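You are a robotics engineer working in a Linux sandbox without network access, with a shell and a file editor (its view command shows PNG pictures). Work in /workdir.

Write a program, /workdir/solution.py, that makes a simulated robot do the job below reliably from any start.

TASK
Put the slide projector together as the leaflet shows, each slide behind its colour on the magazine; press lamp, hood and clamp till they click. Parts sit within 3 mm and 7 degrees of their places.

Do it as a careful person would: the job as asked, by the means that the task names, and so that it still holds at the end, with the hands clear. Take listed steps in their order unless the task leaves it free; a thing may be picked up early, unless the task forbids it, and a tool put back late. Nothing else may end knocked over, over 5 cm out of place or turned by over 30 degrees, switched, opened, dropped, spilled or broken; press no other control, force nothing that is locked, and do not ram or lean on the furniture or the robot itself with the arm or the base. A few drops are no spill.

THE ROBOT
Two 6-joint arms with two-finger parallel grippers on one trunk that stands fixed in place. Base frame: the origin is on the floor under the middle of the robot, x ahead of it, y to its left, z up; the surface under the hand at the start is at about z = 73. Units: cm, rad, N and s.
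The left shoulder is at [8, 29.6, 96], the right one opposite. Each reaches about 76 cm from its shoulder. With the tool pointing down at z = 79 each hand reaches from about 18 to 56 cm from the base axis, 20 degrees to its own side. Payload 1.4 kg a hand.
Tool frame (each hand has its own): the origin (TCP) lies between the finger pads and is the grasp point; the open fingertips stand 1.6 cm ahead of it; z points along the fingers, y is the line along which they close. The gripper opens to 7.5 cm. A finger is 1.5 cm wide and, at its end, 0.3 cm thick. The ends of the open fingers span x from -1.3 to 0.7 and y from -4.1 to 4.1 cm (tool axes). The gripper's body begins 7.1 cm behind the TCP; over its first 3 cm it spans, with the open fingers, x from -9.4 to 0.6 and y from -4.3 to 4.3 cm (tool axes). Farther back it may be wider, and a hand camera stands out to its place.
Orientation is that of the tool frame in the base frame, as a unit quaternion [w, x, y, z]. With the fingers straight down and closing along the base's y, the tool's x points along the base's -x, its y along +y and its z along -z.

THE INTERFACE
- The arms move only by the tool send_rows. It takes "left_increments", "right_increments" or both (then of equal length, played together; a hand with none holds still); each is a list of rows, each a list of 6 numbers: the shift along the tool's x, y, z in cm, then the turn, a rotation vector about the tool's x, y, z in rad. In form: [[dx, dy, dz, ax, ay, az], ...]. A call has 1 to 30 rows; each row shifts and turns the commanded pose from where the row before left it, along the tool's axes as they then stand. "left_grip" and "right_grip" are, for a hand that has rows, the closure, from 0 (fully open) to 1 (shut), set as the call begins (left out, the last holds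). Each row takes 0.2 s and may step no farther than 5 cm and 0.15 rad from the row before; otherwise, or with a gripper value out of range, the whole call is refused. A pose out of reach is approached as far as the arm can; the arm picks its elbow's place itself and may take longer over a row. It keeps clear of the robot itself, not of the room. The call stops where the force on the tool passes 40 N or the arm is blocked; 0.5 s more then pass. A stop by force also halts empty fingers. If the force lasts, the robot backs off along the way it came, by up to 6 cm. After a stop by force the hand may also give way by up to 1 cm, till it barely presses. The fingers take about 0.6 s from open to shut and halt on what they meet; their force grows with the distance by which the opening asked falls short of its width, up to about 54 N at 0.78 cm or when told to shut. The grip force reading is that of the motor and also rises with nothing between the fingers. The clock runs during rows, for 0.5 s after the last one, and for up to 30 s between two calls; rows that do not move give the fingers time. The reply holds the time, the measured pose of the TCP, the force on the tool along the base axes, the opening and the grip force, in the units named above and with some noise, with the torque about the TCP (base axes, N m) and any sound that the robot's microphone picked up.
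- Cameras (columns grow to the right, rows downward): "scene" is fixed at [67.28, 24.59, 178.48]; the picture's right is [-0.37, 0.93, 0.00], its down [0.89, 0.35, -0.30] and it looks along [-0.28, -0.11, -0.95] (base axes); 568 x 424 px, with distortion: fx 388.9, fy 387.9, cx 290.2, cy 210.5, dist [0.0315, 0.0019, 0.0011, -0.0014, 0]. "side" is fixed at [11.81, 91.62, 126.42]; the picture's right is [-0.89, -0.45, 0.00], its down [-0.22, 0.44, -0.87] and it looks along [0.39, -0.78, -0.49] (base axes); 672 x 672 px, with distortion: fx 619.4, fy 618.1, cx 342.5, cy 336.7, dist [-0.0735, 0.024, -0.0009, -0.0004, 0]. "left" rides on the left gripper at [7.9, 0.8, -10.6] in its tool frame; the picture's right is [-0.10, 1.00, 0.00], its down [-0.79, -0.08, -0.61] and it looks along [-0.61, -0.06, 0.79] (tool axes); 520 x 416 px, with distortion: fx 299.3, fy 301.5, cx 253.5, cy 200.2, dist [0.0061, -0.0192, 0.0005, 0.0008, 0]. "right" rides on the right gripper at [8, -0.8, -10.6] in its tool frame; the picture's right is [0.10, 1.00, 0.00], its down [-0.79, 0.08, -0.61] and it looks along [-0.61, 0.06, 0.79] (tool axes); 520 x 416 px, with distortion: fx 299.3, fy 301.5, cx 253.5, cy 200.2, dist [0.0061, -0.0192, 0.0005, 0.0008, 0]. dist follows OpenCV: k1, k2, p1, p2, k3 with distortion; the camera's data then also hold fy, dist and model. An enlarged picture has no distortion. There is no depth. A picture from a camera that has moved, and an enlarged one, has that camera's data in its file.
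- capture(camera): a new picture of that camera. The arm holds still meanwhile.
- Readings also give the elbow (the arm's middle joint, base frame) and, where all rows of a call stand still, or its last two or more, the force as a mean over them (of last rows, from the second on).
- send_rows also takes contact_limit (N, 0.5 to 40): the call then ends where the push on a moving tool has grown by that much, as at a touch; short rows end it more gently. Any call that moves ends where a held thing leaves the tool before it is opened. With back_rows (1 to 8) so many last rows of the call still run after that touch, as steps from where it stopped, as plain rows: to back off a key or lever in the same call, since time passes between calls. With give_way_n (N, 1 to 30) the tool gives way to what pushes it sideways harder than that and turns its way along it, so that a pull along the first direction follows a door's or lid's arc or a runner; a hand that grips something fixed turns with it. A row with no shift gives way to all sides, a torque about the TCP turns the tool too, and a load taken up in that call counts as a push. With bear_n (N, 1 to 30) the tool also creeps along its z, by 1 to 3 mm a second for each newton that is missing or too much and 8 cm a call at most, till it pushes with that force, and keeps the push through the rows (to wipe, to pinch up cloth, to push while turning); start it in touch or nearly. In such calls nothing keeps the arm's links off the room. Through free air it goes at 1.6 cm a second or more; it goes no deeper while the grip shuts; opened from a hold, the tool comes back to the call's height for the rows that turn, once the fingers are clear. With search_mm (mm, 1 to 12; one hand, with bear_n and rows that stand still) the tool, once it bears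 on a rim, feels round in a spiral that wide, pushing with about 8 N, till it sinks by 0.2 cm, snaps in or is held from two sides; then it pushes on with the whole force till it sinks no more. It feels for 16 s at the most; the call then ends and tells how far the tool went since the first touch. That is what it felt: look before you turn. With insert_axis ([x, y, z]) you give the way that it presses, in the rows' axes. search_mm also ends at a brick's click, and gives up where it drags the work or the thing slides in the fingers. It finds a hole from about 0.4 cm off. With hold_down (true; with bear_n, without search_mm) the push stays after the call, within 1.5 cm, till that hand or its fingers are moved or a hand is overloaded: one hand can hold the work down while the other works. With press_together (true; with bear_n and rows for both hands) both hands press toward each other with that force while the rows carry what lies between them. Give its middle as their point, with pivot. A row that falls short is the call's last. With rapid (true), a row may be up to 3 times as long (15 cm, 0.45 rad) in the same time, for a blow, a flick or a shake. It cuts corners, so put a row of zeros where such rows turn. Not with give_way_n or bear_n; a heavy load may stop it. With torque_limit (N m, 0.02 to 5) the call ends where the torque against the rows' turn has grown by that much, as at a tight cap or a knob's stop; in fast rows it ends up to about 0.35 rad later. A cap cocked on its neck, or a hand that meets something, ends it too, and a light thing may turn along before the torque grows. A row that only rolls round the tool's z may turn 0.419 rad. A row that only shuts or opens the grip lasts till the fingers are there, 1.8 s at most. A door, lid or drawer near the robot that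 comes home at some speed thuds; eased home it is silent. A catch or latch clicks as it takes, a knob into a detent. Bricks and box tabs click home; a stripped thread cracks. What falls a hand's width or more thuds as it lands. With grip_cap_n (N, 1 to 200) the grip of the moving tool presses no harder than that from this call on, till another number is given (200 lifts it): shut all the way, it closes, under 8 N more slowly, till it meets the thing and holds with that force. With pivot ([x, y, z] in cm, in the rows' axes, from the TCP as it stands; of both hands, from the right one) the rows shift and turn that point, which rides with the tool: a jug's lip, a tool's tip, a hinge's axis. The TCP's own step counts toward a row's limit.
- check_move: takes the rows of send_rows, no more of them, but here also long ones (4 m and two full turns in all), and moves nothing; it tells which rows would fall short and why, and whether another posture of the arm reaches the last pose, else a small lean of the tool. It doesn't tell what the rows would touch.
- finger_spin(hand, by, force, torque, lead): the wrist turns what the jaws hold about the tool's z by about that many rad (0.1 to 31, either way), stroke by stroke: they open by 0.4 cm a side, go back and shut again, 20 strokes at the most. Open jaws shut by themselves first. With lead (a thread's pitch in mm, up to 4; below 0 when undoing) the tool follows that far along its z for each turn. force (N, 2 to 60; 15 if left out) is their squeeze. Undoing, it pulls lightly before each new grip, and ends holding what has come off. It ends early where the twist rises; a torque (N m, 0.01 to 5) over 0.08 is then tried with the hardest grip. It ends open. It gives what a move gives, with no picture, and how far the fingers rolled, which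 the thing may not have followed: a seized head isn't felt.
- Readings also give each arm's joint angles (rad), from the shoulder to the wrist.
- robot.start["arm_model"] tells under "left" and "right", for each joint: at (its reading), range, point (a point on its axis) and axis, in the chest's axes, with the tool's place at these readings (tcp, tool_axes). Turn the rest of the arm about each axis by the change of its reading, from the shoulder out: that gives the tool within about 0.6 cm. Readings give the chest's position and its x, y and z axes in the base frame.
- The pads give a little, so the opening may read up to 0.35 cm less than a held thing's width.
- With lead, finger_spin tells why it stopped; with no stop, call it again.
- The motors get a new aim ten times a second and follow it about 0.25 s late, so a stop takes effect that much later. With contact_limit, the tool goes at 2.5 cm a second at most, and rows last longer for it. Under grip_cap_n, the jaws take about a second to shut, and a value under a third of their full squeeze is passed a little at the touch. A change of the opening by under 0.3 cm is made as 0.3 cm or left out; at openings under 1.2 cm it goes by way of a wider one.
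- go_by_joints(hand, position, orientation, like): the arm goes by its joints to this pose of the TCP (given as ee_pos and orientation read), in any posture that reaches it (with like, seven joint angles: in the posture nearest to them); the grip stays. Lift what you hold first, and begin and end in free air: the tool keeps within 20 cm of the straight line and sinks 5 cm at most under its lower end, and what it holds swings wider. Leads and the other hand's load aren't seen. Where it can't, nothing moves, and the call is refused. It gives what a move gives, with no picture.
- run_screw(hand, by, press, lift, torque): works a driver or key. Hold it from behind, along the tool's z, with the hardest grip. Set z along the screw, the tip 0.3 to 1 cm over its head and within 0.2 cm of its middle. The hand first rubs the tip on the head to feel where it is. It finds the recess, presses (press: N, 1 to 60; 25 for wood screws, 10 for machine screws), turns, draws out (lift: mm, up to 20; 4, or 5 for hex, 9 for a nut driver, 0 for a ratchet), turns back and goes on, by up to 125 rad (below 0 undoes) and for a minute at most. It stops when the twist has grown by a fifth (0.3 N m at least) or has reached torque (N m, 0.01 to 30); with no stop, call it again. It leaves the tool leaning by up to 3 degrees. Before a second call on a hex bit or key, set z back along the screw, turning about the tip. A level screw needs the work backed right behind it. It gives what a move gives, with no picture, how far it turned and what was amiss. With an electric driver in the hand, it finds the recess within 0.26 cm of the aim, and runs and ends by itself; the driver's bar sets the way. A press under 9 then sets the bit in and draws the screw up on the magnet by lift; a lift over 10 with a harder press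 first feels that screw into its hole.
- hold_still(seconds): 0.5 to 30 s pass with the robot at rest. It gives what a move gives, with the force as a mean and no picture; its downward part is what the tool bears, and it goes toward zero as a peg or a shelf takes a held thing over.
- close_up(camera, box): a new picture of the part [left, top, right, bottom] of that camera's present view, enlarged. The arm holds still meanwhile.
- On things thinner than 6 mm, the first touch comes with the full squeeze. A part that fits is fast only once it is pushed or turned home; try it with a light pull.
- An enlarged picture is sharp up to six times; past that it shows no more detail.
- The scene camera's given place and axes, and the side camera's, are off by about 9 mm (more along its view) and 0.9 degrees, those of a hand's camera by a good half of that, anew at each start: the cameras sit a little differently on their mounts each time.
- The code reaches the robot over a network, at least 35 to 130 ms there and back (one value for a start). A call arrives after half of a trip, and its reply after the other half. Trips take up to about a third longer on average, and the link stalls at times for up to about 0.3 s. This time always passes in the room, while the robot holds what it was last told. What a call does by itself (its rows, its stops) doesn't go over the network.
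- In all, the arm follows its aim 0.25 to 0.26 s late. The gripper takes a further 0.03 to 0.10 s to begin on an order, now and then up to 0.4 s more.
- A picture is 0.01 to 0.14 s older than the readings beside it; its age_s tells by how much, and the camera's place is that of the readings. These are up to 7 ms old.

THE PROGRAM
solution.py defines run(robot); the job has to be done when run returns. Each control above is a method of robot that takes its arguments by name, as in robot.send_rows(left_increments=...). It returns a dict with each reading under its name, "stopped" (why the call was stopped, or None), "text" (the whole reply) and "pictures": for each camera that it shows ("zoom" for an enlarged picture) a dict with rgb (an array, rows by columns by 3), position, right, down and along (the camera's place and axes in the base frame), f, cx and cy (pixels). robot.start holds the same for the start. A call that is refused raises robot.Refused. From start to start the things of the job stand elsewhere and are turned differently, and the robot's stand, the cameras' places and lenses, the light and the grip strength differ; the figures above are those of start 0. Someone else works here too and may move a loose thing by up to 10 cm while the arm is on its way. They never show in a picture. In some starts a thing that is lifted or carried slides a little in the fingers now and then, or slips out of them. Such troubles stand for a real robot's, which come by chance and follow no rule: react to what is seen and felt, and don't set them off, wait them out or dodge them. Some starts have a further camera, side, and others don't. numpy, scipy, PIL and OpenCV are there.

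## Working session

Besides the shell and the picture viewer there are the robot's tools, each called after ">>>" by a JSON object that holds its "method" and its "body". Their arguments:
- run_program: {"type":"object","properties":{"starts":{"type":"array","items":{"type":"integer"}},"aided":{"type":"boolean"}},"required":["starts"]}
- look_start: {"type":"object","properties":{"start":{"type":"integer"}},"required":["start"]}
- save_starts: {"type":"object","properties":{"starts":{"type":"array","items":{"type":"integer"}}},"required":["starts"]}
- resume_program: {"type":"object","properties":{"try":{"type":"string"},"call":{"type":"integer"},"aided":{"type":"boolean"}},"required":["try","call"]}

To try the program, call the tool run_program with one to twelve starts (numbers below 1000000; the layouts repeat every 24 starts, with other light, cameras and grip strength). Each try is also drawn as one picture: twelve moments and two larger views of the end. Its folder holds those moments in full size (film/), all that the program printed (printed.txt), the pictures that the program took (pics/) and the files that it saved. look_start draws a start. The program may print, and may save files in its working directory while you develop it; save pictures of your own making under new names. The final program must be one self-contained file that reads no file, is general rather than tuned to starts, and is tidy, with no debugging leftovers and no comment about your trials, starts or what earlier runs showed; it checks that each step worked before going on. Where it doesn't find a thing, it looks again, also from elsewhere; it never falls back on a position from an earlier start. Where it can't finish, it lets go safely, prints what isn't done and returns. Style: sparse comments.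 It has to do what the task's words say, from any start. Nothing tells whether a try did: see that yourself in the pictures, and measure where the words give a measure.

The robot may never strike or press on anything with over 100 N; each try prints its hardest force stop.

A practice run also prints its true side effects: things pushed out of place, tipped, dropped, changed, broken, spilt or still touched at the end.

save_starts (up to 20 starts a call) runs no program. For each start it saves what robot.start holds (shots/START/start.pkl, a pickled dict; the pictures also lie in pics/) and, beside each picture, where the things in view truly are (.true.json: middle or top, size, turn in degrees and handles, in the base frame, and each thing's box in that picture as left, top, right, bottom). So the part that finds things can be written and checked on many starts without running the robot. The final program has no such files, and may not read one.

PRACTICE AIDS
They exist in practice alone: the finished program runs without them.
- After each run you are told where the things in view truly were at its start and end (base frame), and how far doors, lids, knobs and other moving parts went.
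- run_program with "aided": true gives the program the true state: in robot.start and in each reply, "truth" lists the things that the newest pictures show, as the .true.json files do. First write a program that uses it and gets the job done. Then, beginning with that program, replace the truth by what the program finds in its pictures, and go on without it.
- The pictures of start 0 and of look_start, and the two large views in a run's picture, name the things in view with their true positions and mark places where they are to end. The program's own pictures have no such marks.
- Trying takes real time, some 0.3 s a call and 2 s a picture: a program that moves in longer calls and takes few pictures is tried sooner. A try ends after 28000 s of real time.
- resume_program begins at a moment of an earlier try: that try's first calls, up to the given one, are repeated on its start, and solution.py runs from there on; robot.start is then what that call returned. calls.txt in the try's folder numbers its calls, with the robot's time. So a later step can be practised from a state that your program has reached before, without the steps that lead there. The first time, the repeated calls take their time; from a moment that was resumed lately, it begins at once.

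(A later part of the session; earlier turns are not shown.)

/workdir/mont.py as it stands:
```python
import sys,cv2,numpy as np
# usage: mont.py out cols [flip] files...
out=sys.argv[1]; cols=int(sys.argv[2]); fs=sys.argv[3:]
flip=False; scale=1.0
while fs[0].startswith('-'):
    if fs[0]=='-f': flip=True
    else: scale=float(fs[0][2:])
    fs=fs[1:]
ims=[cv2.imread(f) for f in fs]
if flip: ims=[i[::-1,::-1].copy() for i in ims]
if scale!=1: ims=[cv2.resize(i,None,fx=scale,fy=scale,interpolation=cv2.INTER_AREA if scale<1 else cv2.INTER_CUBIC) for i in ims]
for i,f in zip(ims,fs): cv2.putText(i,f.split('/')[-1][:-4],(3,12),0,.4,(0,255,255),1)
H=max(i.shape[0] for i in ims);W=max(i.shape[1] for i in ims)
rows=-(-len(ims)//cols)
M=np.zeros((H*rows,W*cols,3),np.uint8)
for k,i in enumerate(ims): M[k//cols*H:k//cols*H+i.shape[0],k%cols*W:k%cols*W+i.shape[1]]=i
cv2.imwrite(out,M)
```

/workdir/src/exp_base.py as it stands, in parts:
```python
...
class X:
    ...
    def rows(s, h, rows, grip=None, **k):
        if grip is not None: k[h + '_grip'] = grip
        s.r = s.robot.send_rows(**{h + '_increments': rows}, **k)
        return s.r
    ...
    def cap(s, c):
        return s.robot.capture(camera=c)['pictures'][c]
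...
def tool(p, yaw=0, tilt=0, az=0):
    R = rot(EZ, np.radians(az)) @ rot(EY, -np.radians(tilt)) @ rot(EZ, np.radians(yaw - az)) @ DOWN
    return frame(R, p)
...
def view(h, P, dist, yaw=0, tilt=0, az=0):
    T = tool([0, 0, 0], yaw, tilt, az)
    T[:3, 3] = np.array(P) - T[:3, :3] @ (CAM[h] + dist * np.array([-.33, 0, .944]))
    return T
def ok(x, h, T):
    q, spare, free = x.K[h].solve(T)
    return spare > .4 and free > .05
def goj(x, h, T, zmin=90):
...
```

View /workdir/v/a.png

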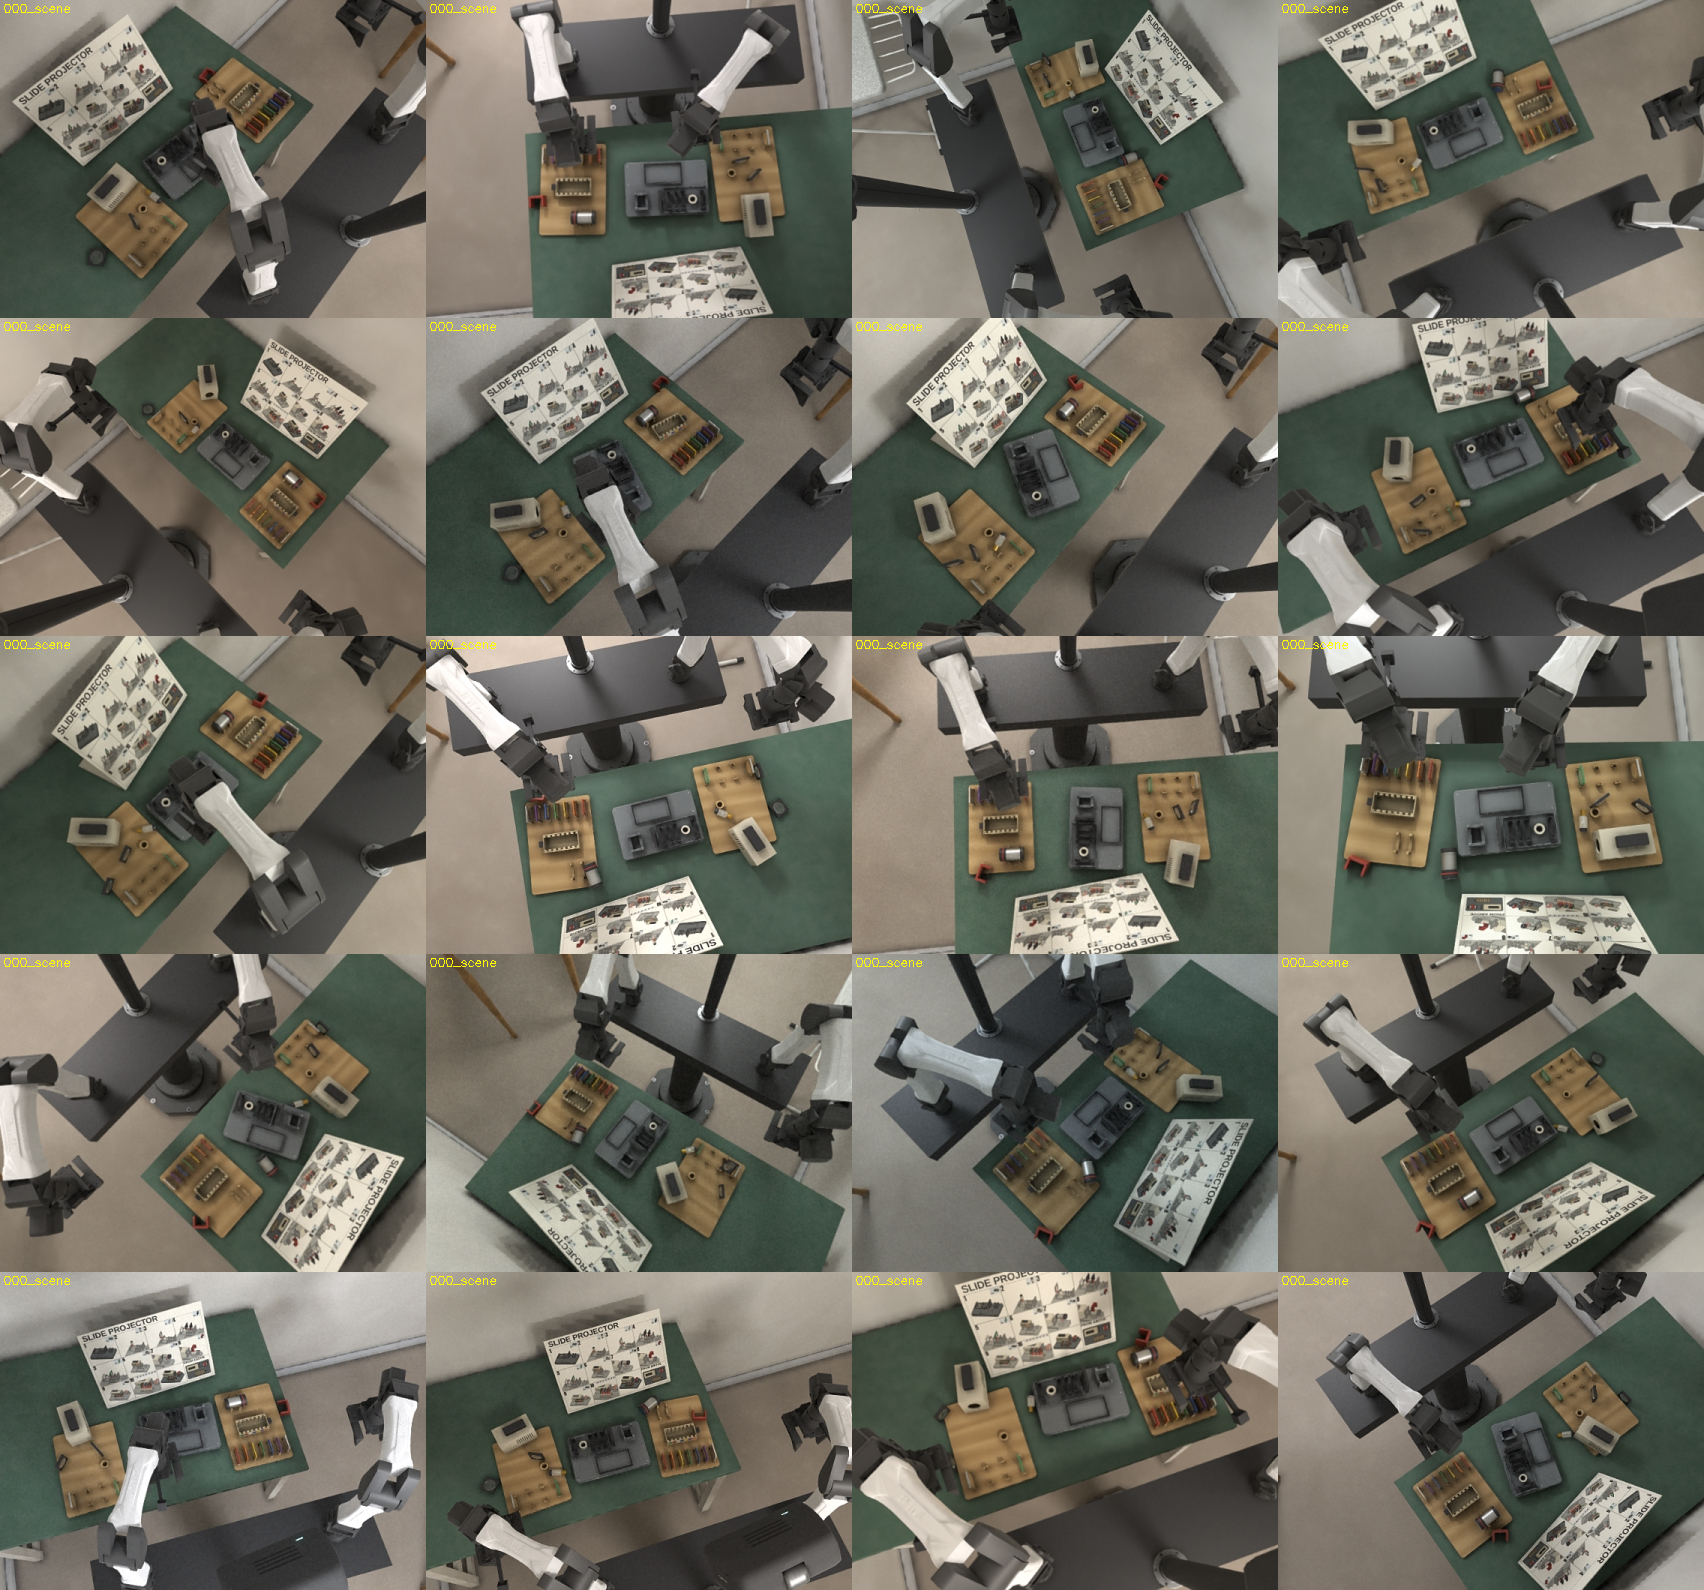

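```bash
cd /workdir && python - <<'E'
from dev import *
s=pickle.load(open('shots/0/start.pkl','rb'))
print(s['arm_model'])
E
python mont.py v/a.png 3 -f runs/006_start0/pics/06[1-9]*.png runs/006_start0/pics/07[0-3]*.png; python mont.py v/b.png 2 -s1.3 runs/008_start2/pics/{017,021,026,032}_zoom.png
```

```text
{'left': {'at': [0.18972, 0.11222, 0.00017, 1.78442, 1.24564, 1.57324, 0.19146], 'range': [[-2.58309, 3.01942], [-1.53589, 2.05949], [0.0, 0.0], [0.03491, 3.05433], [-1.53589, 1.53589], [0.03491, 3.10669], [-2.05949, 2.05949]], 'point': [[6.0, 30.0, -4.09], [7.96, 29.62, 0.0], [7.96, 29.62, 0.0], [10.87, 29.06, 26.23], [35.55, 24.33, 24.07], [39.42, 23.58, 16.67], [35.54, 24.34, 13.14]], 'axis': [[0.0, 0.0, -1.0], [0.1885, 0.9821, 0.0], [0.0, 0.0, 0.0], [0.1885, 0.9821, 0.0], [0.1885, 0.9821, 0.0], [0.9821, -0.1885, -0.0008], [0.0003, -0.0025, 1.0]], 'slides': [False, False, False, False, False, False, False], 'tcp': [31.14, 24.36, 0.04], 'tool_axes': [[-1.0, -0.0019, 0.0003], [-0.0019, 1.0, 0.0025], [-0.0003, 0.0025, -1.0]]}, 'right': {'at': [0.60231, 0.37909, 0.0, 1.45089, 1.31231, 1.57464, 0.60004], 'range': [[-2.58309, 3.01942], [-1.53589, 2.05949], [0.0, 0.0], [0.03491, 3.05433], [-1.53589, 1.53589], [0.03491, 3.10669], [-2.05949, 2.05949]], 'point': [[6.0, -30.0, -4.09], [7.65, -28.86, 0.0], [7.65, -28.86, 0.0], [15.7, -23.33, 24.53], [36.48, -9.04, 24.04], [39.73, -6.81, 16.64], [36.48, -9.06, 13.11]], 'axis': [[0.0, 0.0, 1.0], [-0.5666, 0.824, 0.0], [0.0, 0.0, 0.0], [-0.5666, 0.824, 0.0], [-0.5666, 0.824, 0.0], [-0.824, -0.5666, 0.0007], [0.0015, -0.0035, -1.0]], 'slides': [False, False, False, False, False, False, False], 'tcp': [32.1, -9.11, 0.01], 'tool_axes': [[-1.0, -0.0022, -0.0015], [-0.0022, 1.0, -0.0035], [0.0015, -0.0035, -1.0]]}}
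```

View /workdir/v/a.png

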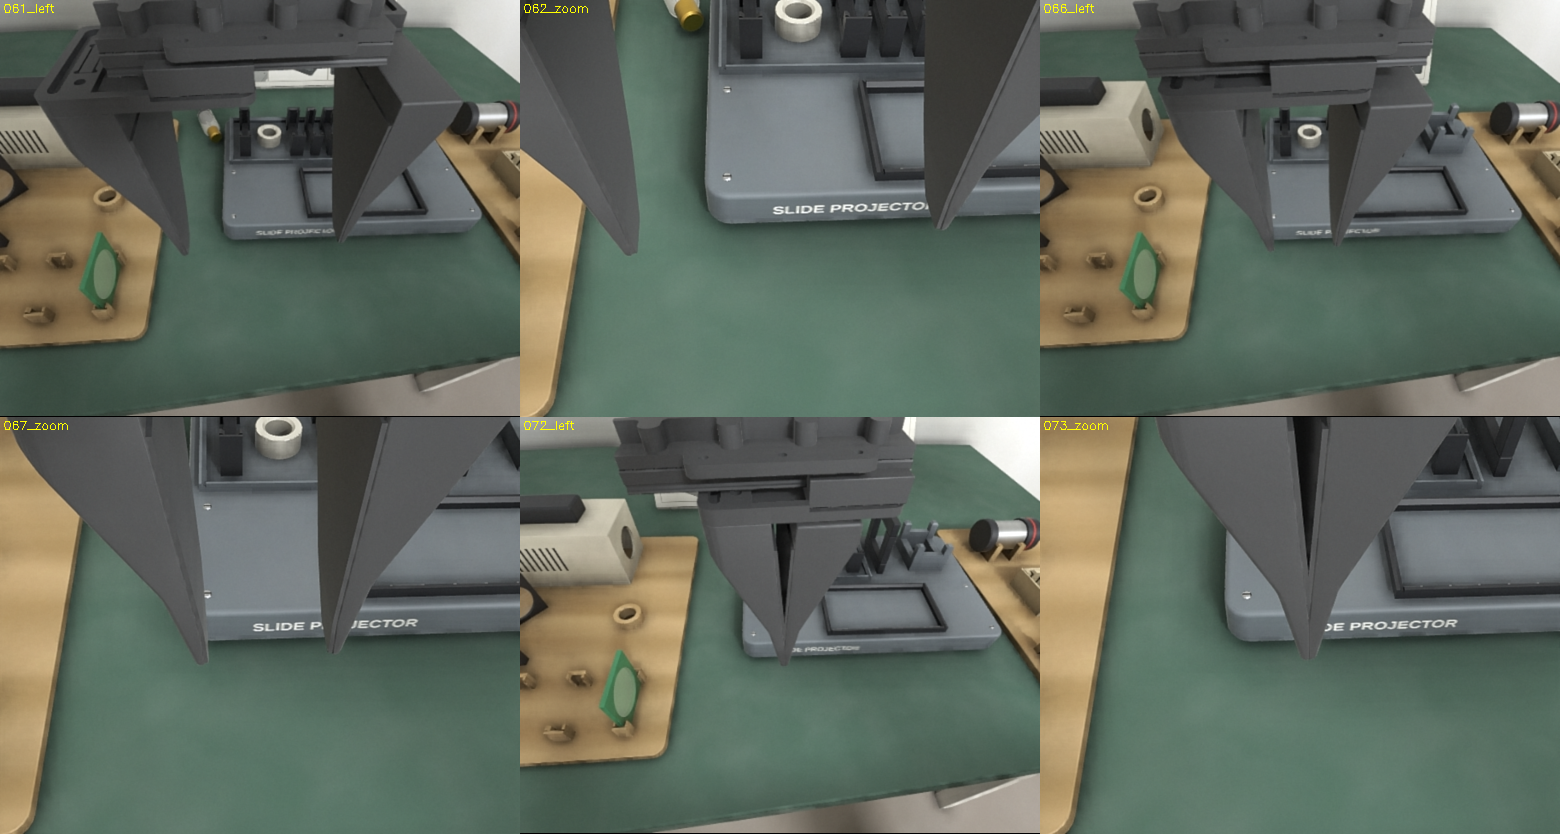

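View /workdir/v/b.png

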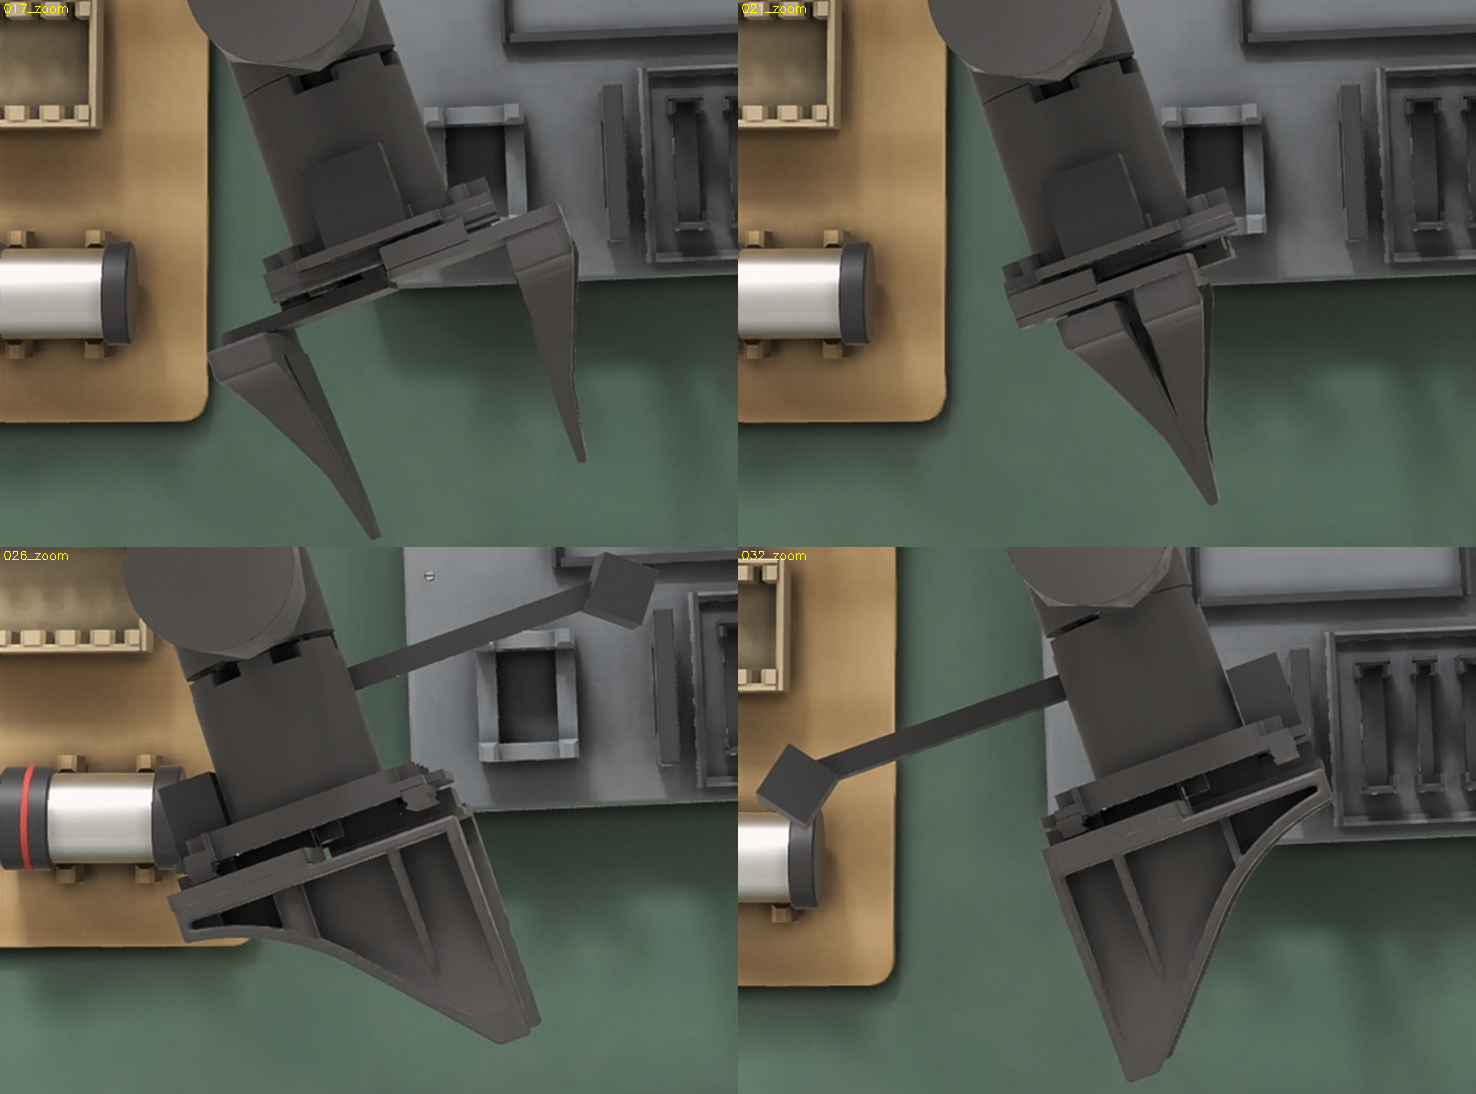

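```bash
cd /workdir && cat > e4.py <<'E'
def run(robot):
    x = X(robot)
    tr = {t['name']: t for t in robot.start['truth']}
    park = {'left': tool([13, 56, 102], 75), 'right': tool([13, -56, 102], -75)}
    for h in park: goj(x, h, park[h])
    pic = x.cap('scene')
    H, W = pic['rgb'].shape[:2]
    g = np.array([[a, b, 74] for a in np.arange(26, 84, 2.) for b in np.arange(-54, 68, 2.)])
    d = g - pic['position']; z = d @ pic['along']
    uv = np.stack([pic['cx'] + pic['f'] * (d @ pic['right']) / z, pic['cy'] + pic['f'] * (d @ pic['down']) / z], 1)
    uv = uv[(uv >= 0).all(1) & (uv < [W, H]).all(1)]
    k = 9.5 / (pic['f'] / np.median(z))
    w, hh = int(W / k), int(H / k)
    lo, hi = uv.min(0), uv.max(0)
    for y0 in np.linspace(lo[1], hi[1] - hh, int(np.ceil((hi[1] - lo[1]) / (hh - 3)))):
        band = uv[(uv[:, 1] >= y0) & (uv[:, 1] <= y0 + hh), 0]
        for x0 in np.linspace(band.min(), band.max() - w, int(np.ceil((band.max() - band.min()) / (w - 3)))):
            a, b = int(np.clip(x0, 0, W - w)), int(np.clip(y0, 0, H - hh))
            x.robot.close_up(camera='scene', box=[a, b, a + w, b + hh])
    for h in park:
        x.robot.close_up(camera=h, box=[130, 130, 380, 330])
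    c = np.array(tr['slide projector']['centre']) if 'slide projector' in tr else np.array([52, 6, 77.])
    for h, s in (('left', 1), ('right', -1)):
        for P, yaw, tilt, a, dist in [(c, -20 * s, 15, -20 * s, 27), (c, -90 * s, 20, -60 * s, 25), (c + [0, 30 * s, 0], 50 * s, 15, 0, 25), (c + [-6, 32 * s, 0], -40 * s, 0, 0, 25)]:
            T = view(h, P, dist, yaw, tilt, a)
            if not ok(x, h, T): continue
            goj(x, h, T); x.rows(h, [[0] * 6])
            x.robot.close_up(camera=h, box=[110, 10, 410, 250])
        goj(x, h, park[h])
E
cat src/kin.py src/exp_base.py e4.py > solution.py
```

```text
(no output)
```

>>> {"method": "run_program", "body": {"starts": [0,1,2,3,4,5,6,7,8,9,10,11], "aided": true}}

```text
start 0: the program ran to its end; ended at 46 s after 31 calls; force stops 0; side effects: none; picture: runs/009_start0/film.png
truly, at the start (base frame, cm): slide projector middle [50.6, 14.5, 77.8], turned -94.0 degrees; lamp mirror middle [39.3, 53.4, 76.3], turned -93.0 degrees; condenser middle [49.9, 51.7, 76.3], turned 49.0 degrees; heat filter middle [38.6, 38.4, 76.3], turned -93.0 degrees; condenser middle [44.2, 51.8, 76.3], turned 1.0 degrees; projection lens middle [57.4, -8.5, 76.3], turned -91.0 degrees; slide magazine middle [47.4, -12.6, 75.1], turned -91.0 degrees; green slide middle [37.4, -12.2, 76.3], turned -91.0 degrees; red slide middle [37.5, -3.2, 76.3], turned -91.0 degrees; white slide middle [37.3, -21.2, 76.3], turned -91.0 degrees; blue slide middle [37.4, -15.2, 76.3], turned -91.0 degrees; yellow slide middle [37.5, -9.2, 76.3], turned -91.0 degrees; purple slide middle [37.4, -18.2, 76.3], turned -91.0 degrees; orange slide middle [37.5, -6.2, 76.3], turned -91.0 degrees; projector lamp middle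 [61.5, 29.6, 74.1], turned 106.0 degrees; lamp hood middle [58.4, 47.9, 78.1], turned -93.0 degrees
truly, at the end (base frame, cm): slide projector middle [50.6, 14.5, 77.8], turned -94.0 degrees; lamp mirror middle [39.3, 53.4, 76.3], turned -93.0 degrees; condenser middle [49.9, 51.7, 76.3], turned 49.0 degrees; heat filter middle [38.6, 38.4, 76.3], turned -93.0 degrees; condenser middle [44.2, 51.8, 76.3], turned 1.0 degrees; projection lens middle [57.4, -8.5, 76.3], turned -91.0 degrees; slide magazine middle [47.4, -12.6, 75.1], turned -91.0 degrees; green slide middle [37.4, -12.2, 76.3], turned -91.0 degrees; red slide middle [37.5, -3.2, 76.3], turned -91.0 degrees; white slide middle [37.3, -21.2, 76.3], turned -91.0 degrees; blue slide middle [37.4, -15.2, 76.3], turned -91.0 degrees; yellow slide middle [37.5, -9.2, 76.3], turned -91.0 degrees; purple slide middle [37.4, -18.2, 76.3], turned -91.0 degrees; orange slide middle [37.5, -6.2, 76.3], turned -91.0 degrees; projector lamp middle [61.5, 29.6, 74.1], turned 106.0 degrees; lamp hood middle [58.4, 47.9, 78.1], turned -93.0 degrees

start 1: the program ran to its end; ended at 49 s after 31 calls; force stops 0; side effects: none; picture: runs/009_start1/film.png
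truly, at the start (base frame, cm): slide projector middle [49.2, 12.1, 77.8], turned -98.0 degrees; lamp mirror middle [37.9, 47.2, 76.3], turned -89.0 degrees; condenser middle [46.8, 39.5, 76.3], turned 70.0 degrees; heat filter middle [38.2, 32.2, 76.3], turned -89.0 degrees; condenser middle [48.4, 54.8, 73.7], turned -66.0 degrees; projection lens middle [58.3, -3.9, 75.2], turned -157.0 degrees; slide magazine middle [49.0, -18.3, 75.1], turned -90.0 degrees; green slide middle [39.0, -18.0, 76.3], turned -90.0 degrees; red slide middle [39.0, -9.0, 76.3], turned -90.0 degrees; white slide middle [39.0, -27.0, 76.3], turned -90.0 degrees; blue slide middle [39.0, -21.0, 76.3], turned -90.0 degrees; yellow slide middle [39.0, -15.0, 76.3], turned -90.0 degrees; purple slide middle [39.0, -24.0, 76.3], turned -90.0 degrees; orange slide middle [39.0, -12.0, 76.3], turned -90.0 degrees; projector lamp middle [48.4, 29.7, 74.9], turned 92.0 degrees; lamp hood middle [59.4, 36.4, 78.1], turned -87.0 degrees
truly, at the end (base frame, cm): slide projector middle [49.2, 12.1, 77.8], turned -98.0 degrees; lamp mirror middle [37.9, 47.2, 76.3], turned -89.0 degrees; condenser middle [46.8, 39.5, 76.3], turned 70.0 degrees; heat filter middle [38.2, 32.2, 76.3], turned -89.0 degrees; condenser middle [48.4, 54.8, 73.7], turned -66.0 degrees; projection lens middle [58.3, -3.9, 75.2], turned -157.0 degrees; slide magazine middle [49.0, -18.3, 75.1], turned -90.0 degrees; green slide middle [39.0, -18.0, 76.3], turned -90.0 degrees; red slide middle [39.0, -9.0, 76.3], turned -90.0 degrees; white slide middle [39.0, -27.0, 76.3], turned -90.0 degrees; blue slide middle [39.0, -21.0, 76.3], turned -90.0 degrees; yellow slide middle [39.0, -15.0, 76.3], turned -90.0 degrees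; purple slide middle [39.0, -24.0, 76.3], turned -90.0 degrees; orange slide middle [39.0, -12.0, 76.3], turned -90.0 degrees; projector lamp middle [48.4, 29.7, 74.9], turned 92.0 degrees; lamp hood middle [59.4, 36.4, 78.1], turned -87.0 degrees

start 2: the program ran to its end; ended at 67 s after 36 calls; force stops 0; side effects: none; picture: runs/009_start2/film.png
truly, at the start (base frame, cm): slide projector middle [46.5, -2.1, 77.8], turned -92.0 degrees; lamp mirror middle [33.0, 31.9, 76.3], turned -89.0 degrees; condenser middle [44.6, 26.5, 76.3], turned 40.0 degrees; heat filter middle [33.4, 16.9, 76.3], turned -89.0 degrees; condenser middle [39.4, 22.8, 76.3], turned -172.0 degrees; projection lens middle [53.8, -29.6, 76.3], turned -94.0 degrees; slide magazine middle [43.5, -33.1, 75.1], turned -94.0 degrees; green slide middle [33.6, -32.0, 76.3], turned -94.0 degrees; red slide middle [34.3, -23.0, 76.3], turned -94.0 degrees; white slide middle [32.9, -41.0, 76.3], turned -94.0 degrees; blue slide middle [33.4, -35.0, 76.3], turned -94.0 degrees; yellow slide middle [33.8, -29.0, 76.3], turned -94.0 degrees; purple slide middle [33.1, -38.0, 76.3], turned -94.0 degrees; orange slide middle [34.1, -26.0, 76.3], turned -94.0 degrees; projector lamp middle [30.0, 4.7, 74.1], turned -95.0 degrees; lamp hood middle [57.6, 25.6, 78.1], turned 0.0 degrees
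truly, at the end (base frame, cm): slide projector middle [46.5, -2.1, 77.8], turned -92.0 degrees; lamp mirror middle [33.0, 31.9, 76.3], turned -89.0 degrees; condenser middle [44.6, 26.5, 76.3], turned 40.0 degrees; heat filter middle [33.4, 16.9, 76.3], turned -89.0 degrees; condenser middle [39.4, 22.8, 76.3], turned -172.0 degrees; projection lens middle [53.8, -29.6, 76.3], turned -94.0 degrees; slide magazine middle [43.5, -33.1, 75.1], turned -94.0 degrees; green slide middle [33.6, -32.0, 76.3], turned -94.0 degrees; red slide middle [34.3, -23.0, 76.3], turned -94.0 degrees; white slide middle [32.9, -41.0, 76.3], turned -94.0 degrees; blue slide middle [33.4, -35.0, 76.3], turned -94.0 degrees; yellow slide middle [33.8, -29.0, 76.3], turned -94.0 degrees; purple slide middle [33.1, -38.0, 76.3], turned -94.0 degrees; orange slide middle [34.1, -26.0, 76.3], turned -94.0 degrees; projector lamp middle [30.0, 4.7, 74.1], turned -95.0 degrees; lamp hood middle [57.6, 25.6, 78.1], turned 0.0 degrees

start 3: the program ran to its end; ended at 55 s after 35 calls; force stops 0; side effects: none; picture: runs/009_start3/film.png
truly, at the start (base frame, cm): slide projector middle [49.5, 11.0, 77.8], turned -90.0 degrees; lamp mirror middle [37.1, 47.4, 76.3], turned -87.0 degrees; condenser middle [42.5, 48.4, 76.3], turned 23.0 degrees; heat filter middle [37.9, 32.4, 76.3], turned -87.0 degrees; condenser middle [39.0, 39.0, 76.3], turned -171.0 degrees; projection lens middle [59.1, -5.0, 75.2], turned -179.0 degrees; slide magazine middle [49.2, -18.1, 75.1], turned -88.0 degrees; green slide middle [39.2, -18.1, 76.3], turned -88.0 degrees; red slide middle [38.9, -9.1, 76.3], turned -88.0 degrees; white slide middle [39.5, -27.1, 76.3], turned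 -88.0 degrees; blue slide middle [39.3, -21.1, 76.3], turned -88.0 degrees; yellow slide middle [39.1, -15.1, 76.3], turned -88.0 degrees; purple slide middle [39.4, -24.1, 76.3], turned -88.0 degrees; orange slide middle [39.0, -12.1, 76.3], turned -88.0 degrees; projector lamp middle [47.3, 30.3, 74.9], turned 3.0 degrees; lamp hood middle [58.8, 42.2, 78.1], turned 81.0 degrees
truly, at the end (base frame, cm): slide projector middle [49.5, 11.0, 77.8], turned -90.0 degrees; lamp mirror middle [37.1, 47.4, 76.3], turned -87.0 degrees; condenser middle [42.5, 48.4, 76.3], turned 23.0 degrees; heat filter middle [37.9, 32.4, 76.3], turned -87.0 degrees; condenser middle [39.0, 39.0, 76.3], turned -171.0 degrees; projection lens middle [59.1, -5.0, 75.2], turned -179.0 degrees; slide magazine middle [49.2, -18.1, 75.1], turned -88.0 degrees; green slide middle [39.2, -18.1, 76.3], turned -88.0 degrees; red slide middle [38.9, -9.1, 76.3], turned -88.0 degrees; white slide middle [39.5, -27.1, 76.3], turned -88.0 degrees; blue slide middle [39.3, -21.1, 76.3], turned -88.0 degrees; yellow slide middle [39.1, -15.1, 76.3], turned -88.0 degrees; purple slide middle [39.4, -24.1, 76.3], turned -88.0 degrees; orange slide middle [39.0, -12.1, 76.3], turned -88.0 degrees; projector lamp middle [47.3, 30.3, 74.9], turned 3.0 degrees; lamp hood middle [58.8, 42.2, 78.1], turned 81.0 degrees

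start 4: the program ran to its end; ended at 47 s after 34 calls; force stops 0; side effects: none; picture: runs/009_start4/film.png
truly, at the start (base frame, cm): slide projector middle [54.0, 6.6, 77.8], turned -88.0 degrees; lamp mirror middle [43.4, 42.6, 76.3], turned -94.0 degrees; condenser middle [46.7, 38.8, 76.3], turned -88.0 degrees; heat filter middle [42.4, 27.6, 76.3], turned -94.0 degrees; condenser middle [54.2, 42.0, 76.3], turned -27.0 degrees; projection lens middle [66.7, -13.3, 75.8], turned 155.0 degrees; slide magazine middle [52.6, -22.5, 75.1], turned -88.0 degrees; green slide middle [42.6, -22.5, 76.3], turned -88.0 degrees; red slide middle [42.4, -13.5, 76.3], turned -88.0 degrees; white slide middle [42.8, -31.5, 76.3], turned -88.0 degrees; blue slide middle [42.7, -25.5, 76.3], turned -88.0 degrees; yellow slide middle [42.5, -19.5, 76.3], turned -88.0 degrees; purple slide middle [42.8, -28.5, 76.3], turned -88.0 degrees; orange slide middle [42.4, -16.5, 76.3], turned -88.0 degrees; projector lamp middle [49.5, 25.1, 74.9], turned 33.0 degrees; lamp hood middle [65.3, 35.2, 78.1], turned 71.0 degrees
truly, at the end (base frame, cm): slide projector middle [54.0, 6.6, 77.8], turned -88.0 degrees; lamp mirror middle [43.4, 42.6, 76.3], turned -94.0 degrees; condenser middle [46.7, 38.8, 76.3], turned -88.0 degrees; heat filter middle [42.4, 27.6, 76.3], turned -94.0 degrees; condenser middle [54.2, 42.0, 76.3], turned -27.0 degrees; projection lens middle [66.7, -13.3, 75.8], turned 155.0 degrees; slide magazine middle [52.6, -22.5, 75.1], turned -88.0 degrees; green slide middle [42.6, -22.5, 76.3], turned -88.0 degrees; red slide middle [42.4, -13.5, 76.3], turned -88.0 degrees; white slide middle [42.8, -31.5, 76.3], turned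 -88.0 degrees; blue slide middle [42.7, -25.5, 76.3], turned -88.0 degrees; yellow slide middle [42.5, -19.5, 76.3], turned -88.0 degrees; purple slide middle [42.8, -28.5, 76.3], turned -88.0 degrees; orange slide middle [42.4, -16.5, 76.3], turned -88.0 degrees; projector lamp middle [49.5, 25.1, 74.9], turned 33.0 degrees; lamp hood middle [65.3, 35.2, 78.1], turned 71.0 degrees

start 5: the program ran to its end; ended at 35 s after 23 calls; force stops 0; side effects: none; picture: runs/009_start5/film.png
truly, at the start (base frame, cm): slide projector middle [59.3, 7.2, 77.8], turned -89.0 degrees; lamp mirror middle [49.0, 42.5, 76.3], turned -90.0 degrees; condenser middle [56.6, 34.1, 76.3], turned -4.0 degrees; heat filter middle [49.0, 27.5, 76.3], turned -90.0 degrees; condenser middle [49.2, 49.8, 73.7], turned -56.0 degrees; projection lens middle [67.8, -17.7, 76.3], turned -91.0 degrees; slide magazine middle [57.8, -21.8, 75.1], turned -91.0 degrees; green slide middle [47.8, -21.4, 76.3], turned -91.0 degrees; red slide middle [47.9, -12.4, 76.3], turned -91.0 degrees; white slide middle [47.7, -30.4, 76.3], turned -91.0 degrees; blue slide middle [47.8, -24.4, 76.3], turned -91.0 degrees; yellow slide middle [47.8, -18.4, 76.3], turned -91.0 degrees; purple slide middle [47.7, -27.4, 76.3], turned -91.0 degrees; orange slide middle [47.9, -15.4, 76.3], turned -91.0 degrees; projector lamp middle [56.0, 26.9, 74.9], turned 98.0 degrees; lamp hood middle [76.1, 38.3, 78.0], turned -128.0 degrees
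truly, at the end (base frame, cm): slide projector middle [59.3, 7.2, 77.8], turned -89.0 degrees; lamp mirror middle [49.0, 42.5, 76.3], turned -90.0 degrees; condenser middle [56.6, 34.1, 76.3], turned -4.0 degrees; heat filter middle [49.0, 27.5, 76.3], turned -90.0 degrees; condenser middle [49.2, 49.8, 73.7], turned -56.0 degrees; projection lens middle [67.8, -17.7, 76.3], turned -91.0 degrees; slide magazine middle [57.8, -21.8, 75.1], turned -91.0 degrees; green slide middle [47.8, -21.4, 76.3], turned -91.0 degrees; red slide middle [47.9, -12.4, 76.3], turned -91.0 degrees; white slide middle [47.7, -30.4, 76.3], turned -91.0 degrees; blue slide middle [47.8, -24.4, 76.3], turned -91.0 degrees; yellow slide middle [47.8, -18.4, 76.3], turned -91.0 degrees; purple slide middle [47.7, -27.4, 76.3], turned -91.0 degrees; orange slide middle [47.9, -15.4, 76.3], turned -91.0 degrees; projector lamp middle [56.0, 26.9, 74.9], turned 98.0 degrees; lamp hood middle [76.1, 38.3, 78.0], turned -128.0 degrees

start 6: the program ran to its end; ended at 48 s after 32 calls; force stops 0; side effects: none; picture: runs/009_start6/film.png
truly, at the start (base frame, cm): slide projector middle [54.8, 7.5, 77.8], turned 162.0 degrees; lamp mirror middle [43.4, 43.1, 76.3], turned -93.0 degrees; condenser middle [57.4, 35.5, 76.3], turned 164.0 degrees; heat filter middle [42.5, 28.1, 76.3], turned -93.0 degrees; condenser middle [54.1, 48.8, 73.8], turned 87.0 degrees; projection lens middle [64.4, -18.4, 76.3], turned -90.0 degrees; slide magazine middle [56.0, -22.1, 75.1], turned -103.0 degrees; green slide middle [44.4, -22.5, 76.3], turned -90.0 degrees; red slide middle [44.4, -13.5, 76.3], turned -90.0 degrees; white slide middle [44.5, -31.5, 76.3], turned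 -90.0 degrees; blue slide middle [44.5, -25.5, 76.3], turned -90.0 degrees; yellow slide middle [44.4, -19.5, 76.3], turned -90.0 degrees; purple slide middle [44.5, -28.5, 76.3], turned -90.0 degrees; orange slide middle [44.4, -16.5, 76.3], turned -90.0 degrees; projector lamp middle [58.1, 24.7, 74.9], turned 71.0 degrees; lamp hood middle [66.7, 36.9, 78.1], turned -125.0 degrees
truly, at the end (base frame, cm): slide projector middle [54.8, 7.5, 77.8], turned 162.0 degrees; lamp mirror middle [43.4, 43.1, 76.3], turned -93.0 degrees; condenser middle [57.4, 35.5, 76.3], turned 164.0 degrees; heat filter middle [42.5, 28.1, 76.3], turned -93.0 degrees; condenser middle [54.1, 48.8, 73.8], turned 87.0 degrees; projection lens middle [64.4, -18.4, 76.3], turned -90.0 degrees; slide magazine middle [56.0, -22.1, 75.1], turned -103.0 degrees; green slide middle [44.4, -22.5, 76.3], turned -90.0 degrees; red slide middle [44.4, -13.5, 76.3], turned -90.0 degrees; white slide middle [44.5, -31.5, 76.3], turned -90.0 degrees; blue slide middle [44.5, -25.5, 76.3], turned -90.0 degrees; yellow slide middle [44.4, -19.5, 76.3], turned -90.0 degrees; purple slide middle [44.5, -28.5, 76.3], turned -90.0 degrees; orange slide middle [44.4, -16.5, 76.3], turned -90.0 degrees; projector lamp middle [58.1, 24.7, 74.9], turned 71.0 degrees; lamp hood middle [66.7, 36.9, 78.1], turned -125.0 degrees

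start 7: the program ran to its end; ended at 43 s after 28 calls; force stops 0; side effects: none; picture: runs/009_start7/film.png
truly, at the start (base frame, cm): slide projector middle [55.7, 4.2, 77.8], turned -29.0 degrees; lamp mirror middle [45.1, 42.4, 76.3], turned -92.0 degrees; condenser middle [55.6, 42.6, 76.3], turned -33.0 degrees; heat filter middle [44.5, 27.4, 76.3], turned -92.0 degrees; condenser middle [53.0, 36.5, 76.3], turned -115.0 degrees; projection lens middle [63.6, -18.9, 76.3], turned -89.0 degrees; slide magazine middle [54.5, -20.7, 75.1], turned 89.0 degrees; green slide middle [43.7, -23.1, 76.3], turned -89.0 degrees; red slide middle [43.6, -14.1, 76.3], turned -89.0 degrees; white slide middle [43.9, -32.1, 76.3], turned -89.0 degrees; blue slide middle [43.8, -26.1, 76.3], turned -89.0 degrees; yellow slide middle [43.7, -20.1, 76.3], turned -89.0 degrees; purple slide middle [43.8, -29.1, 76.3], turned -89.0 degrees; orange slide middle [43.7, -17.1, 76.3], turned -89.0 degrees; projector lamp middle [50.1, 29.5, 74.9], turned 33.0 degrees; lamp hood middle [69.3, 36.7, 78.1], turned -28.0 degrees
truly, at the end (base frame, cm): slide projector middle [55.7, 4.2, 77.8], turned -29.0 degrees; lamp mirror middle [45.1, 42.4, 76.3], turned -92.0 degrees; condenser middle [55.6, 42.6, 76.3], turned -33.0 degrees; heat filter middle [44.5, 27.4, 76.3], turned -92.0 degrees; condenser middle [53.0, 36.5, 76.3], turned -115.0 degrees; projection lens middle [63.6, -18.9, 76.3], turned -89.0 degrees; slide magazine middle [54.5, -20.7, 75.1], turned 89.0 degrees; green slide middle [43.7, -23.1, 76.3], turned -89.0 degrees; red slide middle [43.6, -14.1, 76.3], turned -89.0 degrees; white slide middle [43.9, -32.1, 76.3], turned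 -89.0 degrees; blue slide middle [43.8, -26.1, 76.3], turned -89.0 degrees; yellow slide middle [43.7, -20.1, 76.3], turned -89.0 degrees; purple slide middle [43.8, -29.1, 76.3], turned -89.0 degrees; orange slide middle [43.7, -17.1, 76.3], turned -89.0 degrees; projector lamp middle [50.1, 29.5, 74.9], turned 33.0 degrees; lamp hood middle [69.3, 36.7, 78.1], turned -28.0 degrees

start 8: the program ran to its end; ended at 61 s after 40 calls; force stops 0; side effects: none; picture: runs/009_start8/film.png
truly, at the start (base frame, cm): slide projector middle [47.2, -3.9, 77.8], turned -93.0 degrees; lamp mirror middle [34.1, 33.7, 76.3], turned -89.0 degrees; condenser middle [33.1, 28.8, 76.3], turned 153.0 degrees; heat filter middle [34.3, 18.7, 76.3], turned -89.0 degrees; condenser middle [42.8, 26.6, 76.3], turned -166.0 degrees; projection lens middle [63.3, -22.3, 75.2], turned -88.0 degrees; slide magazine middle [45.0, -32.3, 75.1], turned -88.0 degrees; green slide middle [35.0, -32.3, 76.3], turned -88.0 degrees; red slide middle [34.7, -23.3, 76.3], turned -88.0 degrees; white slide middle [35.3, -41.3, 76.3], turned -88.0 degrees; blue slide middle [35.1, -35.3, 76.3], turned -88.0 degrees; yellow slide middle [34.9, -29.3, 76.3], turned -88.0 degrees; purple slide middle [35.2, -38.3, 76.3], turned -88.0 degrees; orange slide middle [34.8, -26.3, 76.3], turned -88.0 degrees; projector lamp middle [36.3, 13.7, 74.4], turned 19.0 degrees; lamp hood middle [58.2, 27.0, 78.1], turned 156.0 degrees
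truly, at the end (base frame, cm): slide projector middle [47.2, -3.9, 77.8], turned -93.0 degrees; lamp mirror middle [34.1, 33.7, 76.3], turned -89.0 degrees; condenser middle [33.1, 28.8, 76.3], turned 153.0 degrees; heat filter middle [34.3, 18.7, 76.3], turned -89.0 degrees; condenser middle [42.8, 26.6, 76.3], turned -166.0 degrees; projection lens middle [63.3, -22.3, 75.2], turned -88.0 degrees; slide magazine middle [45.0, -32.3, 75.1], turned -88.0 degrees; green slide middle [35.0, -32.3, 76.3], turned -88.0 degrees; red slide middle [34.7, -23.3, 76.3], turned -88.0 degrees; white slide middle [35.3, -41.3, 76.3], turned -88.0 degrees; blue slide middle [35.1, -35.3, 76.3], turned -88.0 degrees; yellow slide middle [34.9, -29.3, 76.3], turned -88.0 degrees; purple slide middle [35.2, -38.3, 76.3], turned -88.0 degrees; orange slide middle [34.8, -26.3, 76.3], turned -88.0 degrees; projector lamp middle [36.3, 13.7, 74.4], turned 19.0 degrees; lamp hood middle [58.2, 27.0, 78.1], turned 156.0 degrees

start 9: the program ran to its end; ended at 47 s after 31 calls; force stops 0; side effects: none; picture: runs/009_start9/film.png
truly, at the start (base frame, cm): slide projector middle [49.0, 17.4, 77.8], turned -90.0 degrees; lamp mirror middle [39.7, 52.6, 76.3], turned -93.0 degrees; condenser middle [47.6, 55.3, 76.3], turned 28.0 degrees; heat filter middle [39.0, 37.7, 76.3], turned -93.0 degrees; condenser middle [50.7, 45.4, 76.3], turned -157.0 degrees; projection lens middle [59.2, -9.0, 76.3], turned -89.0 degrees; slide magazine middle [49.4, -13.4, 75.1], turned -89.0 degrees; green slide middle [39.4, -13.4, 76.3], turned -89.0 degrees; red slide middle [39.2, -4.4, 76.3], turned -89.0 degrees; white slide middle [39.6, -22.4, 76.3], turned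 -89.0 degrees; blue slide middle [39.4, -16.4, 76.3], turned -89.0 degrees; yellow slide middle [39.3, -10.4, 76.3], turned -89.0 degrees; purple slide middle [39.5, -19.4, 76.3], turned -89.0 degrees; orange slide middle [39.2, -7.4, 76.3], turned -89.0 degrees; projector lamp middle [52.1, 35.6, 74.9], turned 110.0 degrees; lamp hood middle [62.4, 46.9, 78.1], turned 40.0 degrees
truly, at the end (base frame, cm): slide projector middle [49.0, 17.4, 77.8], turned -90.0 degrees; lamp mirror middle [39.7, 52.6, 76.3], turned -93.0 degrees; condenser middle [47.6, 55.3, 76.3], turned 28.0 degrees; heat filter middle [39.0, 37.7, 76.3], turned -93.0 degrees; condenser middle [50.7, 45.4, 76.3], turned -157.0 degrees; projection lens middle [59.2, -9.0, 76.3], turned -89.0 degrees; slide magazine middle [49.4, -13.4, 75.1], turned -89.0 degrees; green slide middle [39.4, -13.4, 76.3], turned -89.0 degrees; red slide middle [39.2, -4.4, 76.3], turned -89.0 degrees; white slide middle [39.6, -22.4, 76.3], turned -89.0 degrees; blue slide middle [39.4, -16.4, 76.3], turned -89.0 degrees; yellow slide middle [39.3, -10.4, 76.3], turned -89.0 degrees; purple slide middle [39.5, -19.4, 76.3], turned -89.0 degrees; orange slide middle [39.2, -7.4, 76.3], turned -89.0 degrees; projector lamp middle [52.1, 35.6, 74.9], turned 110.0 degrees; lamp hood middle [62.4, 46.9, 78.1], turned 40.0 degrees

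start 10: the program ran to its end; ended at 48 s after 31 calls; force stops 0; side effects: none; picture: runs/009_start10/film.png
truly, at the start (base frame, cm): slide projector middle [51.1, 13.3, 77.8], turned -88.0 degrees; lamp mirror middle [39.0, 47.5, 76.3], turned -90.0 degrees; condenser middle [41.1, 50.0, 76.3], turned 94.0 degrees; heat filter middle [39.0, 32.5, 76.3], turned -90.0 degrees; condenser middle [54.2, 54.2, 73.7], turned 122.0 degrees; projection lens middle [62.4, -10.4, 76.0], turned -170.0 degrees; slide magazine middle [49.7, -19.1, 75.1], turned -95.0 degrees; green slide middle [39.8, -18.1, 76.3], turned -95.0 degrees; red slide middle [40.5, -9.1, 76.3], turned -95.0 degrees; white slide middle [39.1, -27.0, 76.3], turned -95.0 degrees; blue slide middle [39.5, -21.0, 76.3], turned -95.0 degrees; yellow slide middle [40.0, -15.1, 76.3], turned -95.0 degrees; purple slide middle [39.3, -24.0, 76.3], turned -95.0 degrees; orange slide middle [40.2, -12.1, 76.3], turned -95.0 degrees; projector lamp middle [52.2, 35.4, 74.9], turned 146.0 degrees; lamp hood middle [62.9, 41.2, 78.1], turned 19.0 degrees
truly, at the end (base frame, cm): slide projector middle [51.1, 13.3, 77.8], turned -88.0 degrees; lamp mirror middle [39.0, 47.5, 76.3], turned -90.0 degrees; condenser middle [41.1, 50.0, 76.3], turned 94.0 degrees; heat filter middle [39.0, 32.5, 76.3], turned -90.0 degrees; condenser middle [54.2, 54.2, 73.7], turned 122.0 degrees; projection lens middle [62.4, -10.4, 76.0], turned -170.0 degrees; slide magazine middle [49.7, -19.1, 75.1], turned -95.0 degrees; green slide middle [39.8, -18.1, 76.3], turned -95.0 degrees; red slide middle [40.5, -9.1, 76.3], turned -95.0 degrees; white slide middle [39.1, -27.0, 76.3], turned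 -95.0 degrees; blue slide middle [39.5, -21.0, 76.3], turned -95.0 degrees; yellow slide middle [40.0, -15.1, 76.3], turned -95.0 degrees; purple slide middle [39.3, -24.0, 76.3], turned -95.0 degrees; orange slide middle [40.2, -12.1, 76.3], turned -95.0 degrees; projector lamp middle [52.2, 35.4, 74.9], turned 146.0 degrees; lamp hood middle [62.9, 41.2, 78.1], turned 19.0 degrees

start 11: the program ran to its end; ended at 55 s after 34 calls; force stops 0; side effects: none; picture: runs/009_start11/film.png
truly, at the start (base frame, cm): slide projector middle [51.0, 4.7, 77.8], turned 174.0 degrees; lamp mirror middle [38.7, 38.9, 76.3], turned -92.0 degrees; condenser middle [48.3, 32.3, 76.3], turned -74.0 degrees; heat filter middle [38.3, 23.9, 76.3], turned -92.0 degrees; condenser middle [47.0, 37.6, 76.3], turned -113.0 degrees; projection lens middle [57.5, -23.3, 76.3], turned -91.0 degrees; slide magazine middle [47.4, -27.4, 75.1], turned -91.0 degrees; green slide middle [37.4, -26.9, 76.3], turned -91.0 degrees; red slide middle [37.6, -17.9, 76.3], turned -91.0 degrees; white slide middle [37.3, -35.9, 76.3], turned -91.0 degrees; blue slide middle [37.4, -29.9, 76.3], turned -91.0 degrees; yellow slide middle [37.5, -23.9, 76.3], turned -91.0 degrees; purple slide middle [37.3, -32.9, 76.3], turned -91.0 degrees; orange slide middle [37.5, -20.9, 76.3], turned -91.0 degrees; projector lamp middle [50.4, 22.4, 74.9], turned 106.0 degrees; lamp hood middle [64.5, 30.7, 78.1], turned 163.0 degrees
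truly, at the end (base frame, cm): slide projector middle [51.0, 4.7, 77.8], turned 174.0 degrees; lamp mirror middle [38.7, 38.9, 76.3], turned -92.0 degrees; condenser middle [48.3, 32.3, 76.3], turned -74.0 degrees; heat filter middle [38.3, 23.9, 76.3], turned -92.0 degrees; condenser middle [47.0, 37.6, 76.3], turned -113.0 degrees; projection lens middle [57.5, -23.3, 76.3], turned -91.0 degrees; slide magazine middle [47.4, -27.4, 75.1], turned -91.0 degrees; green slide middle [37.4, -26.9, 76.3], turned -91.0 degrees; red slide middle [37.6, -17.9, 76.3], turned -91.0 degrees; white slide middle [37.3, -35.9, 76.3], turned -91.0 degrees; blue slide middle [37.4, -29.9, 76.3], turned -91.0 degrees; yellow slide middle [37.5, -23.9, 76.3], turned -91.0 degrees; purple slide middle [37.3, -32.9, 76.3], turned -91.0 degrees; orange slide middle [37.5, -20.9, 76.3], turned -91.0 degrees; projector lamp middle [50.4, 22.4, 74.9], turned 106.0 degrees; lamp hood middle [64.5, 30.7, 78.1], turned 163.0 degrees
```

```bash
ls /workdir/runs
```

```text
003_start0
004_start0
005_start0
006_start0
007_start15
008_start2
009_start0
009_start1
009_start10
009_start11
009_start2
009_start3
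009_start4
009_start5
009_start6
009_start7
009_start8
009_start9
```

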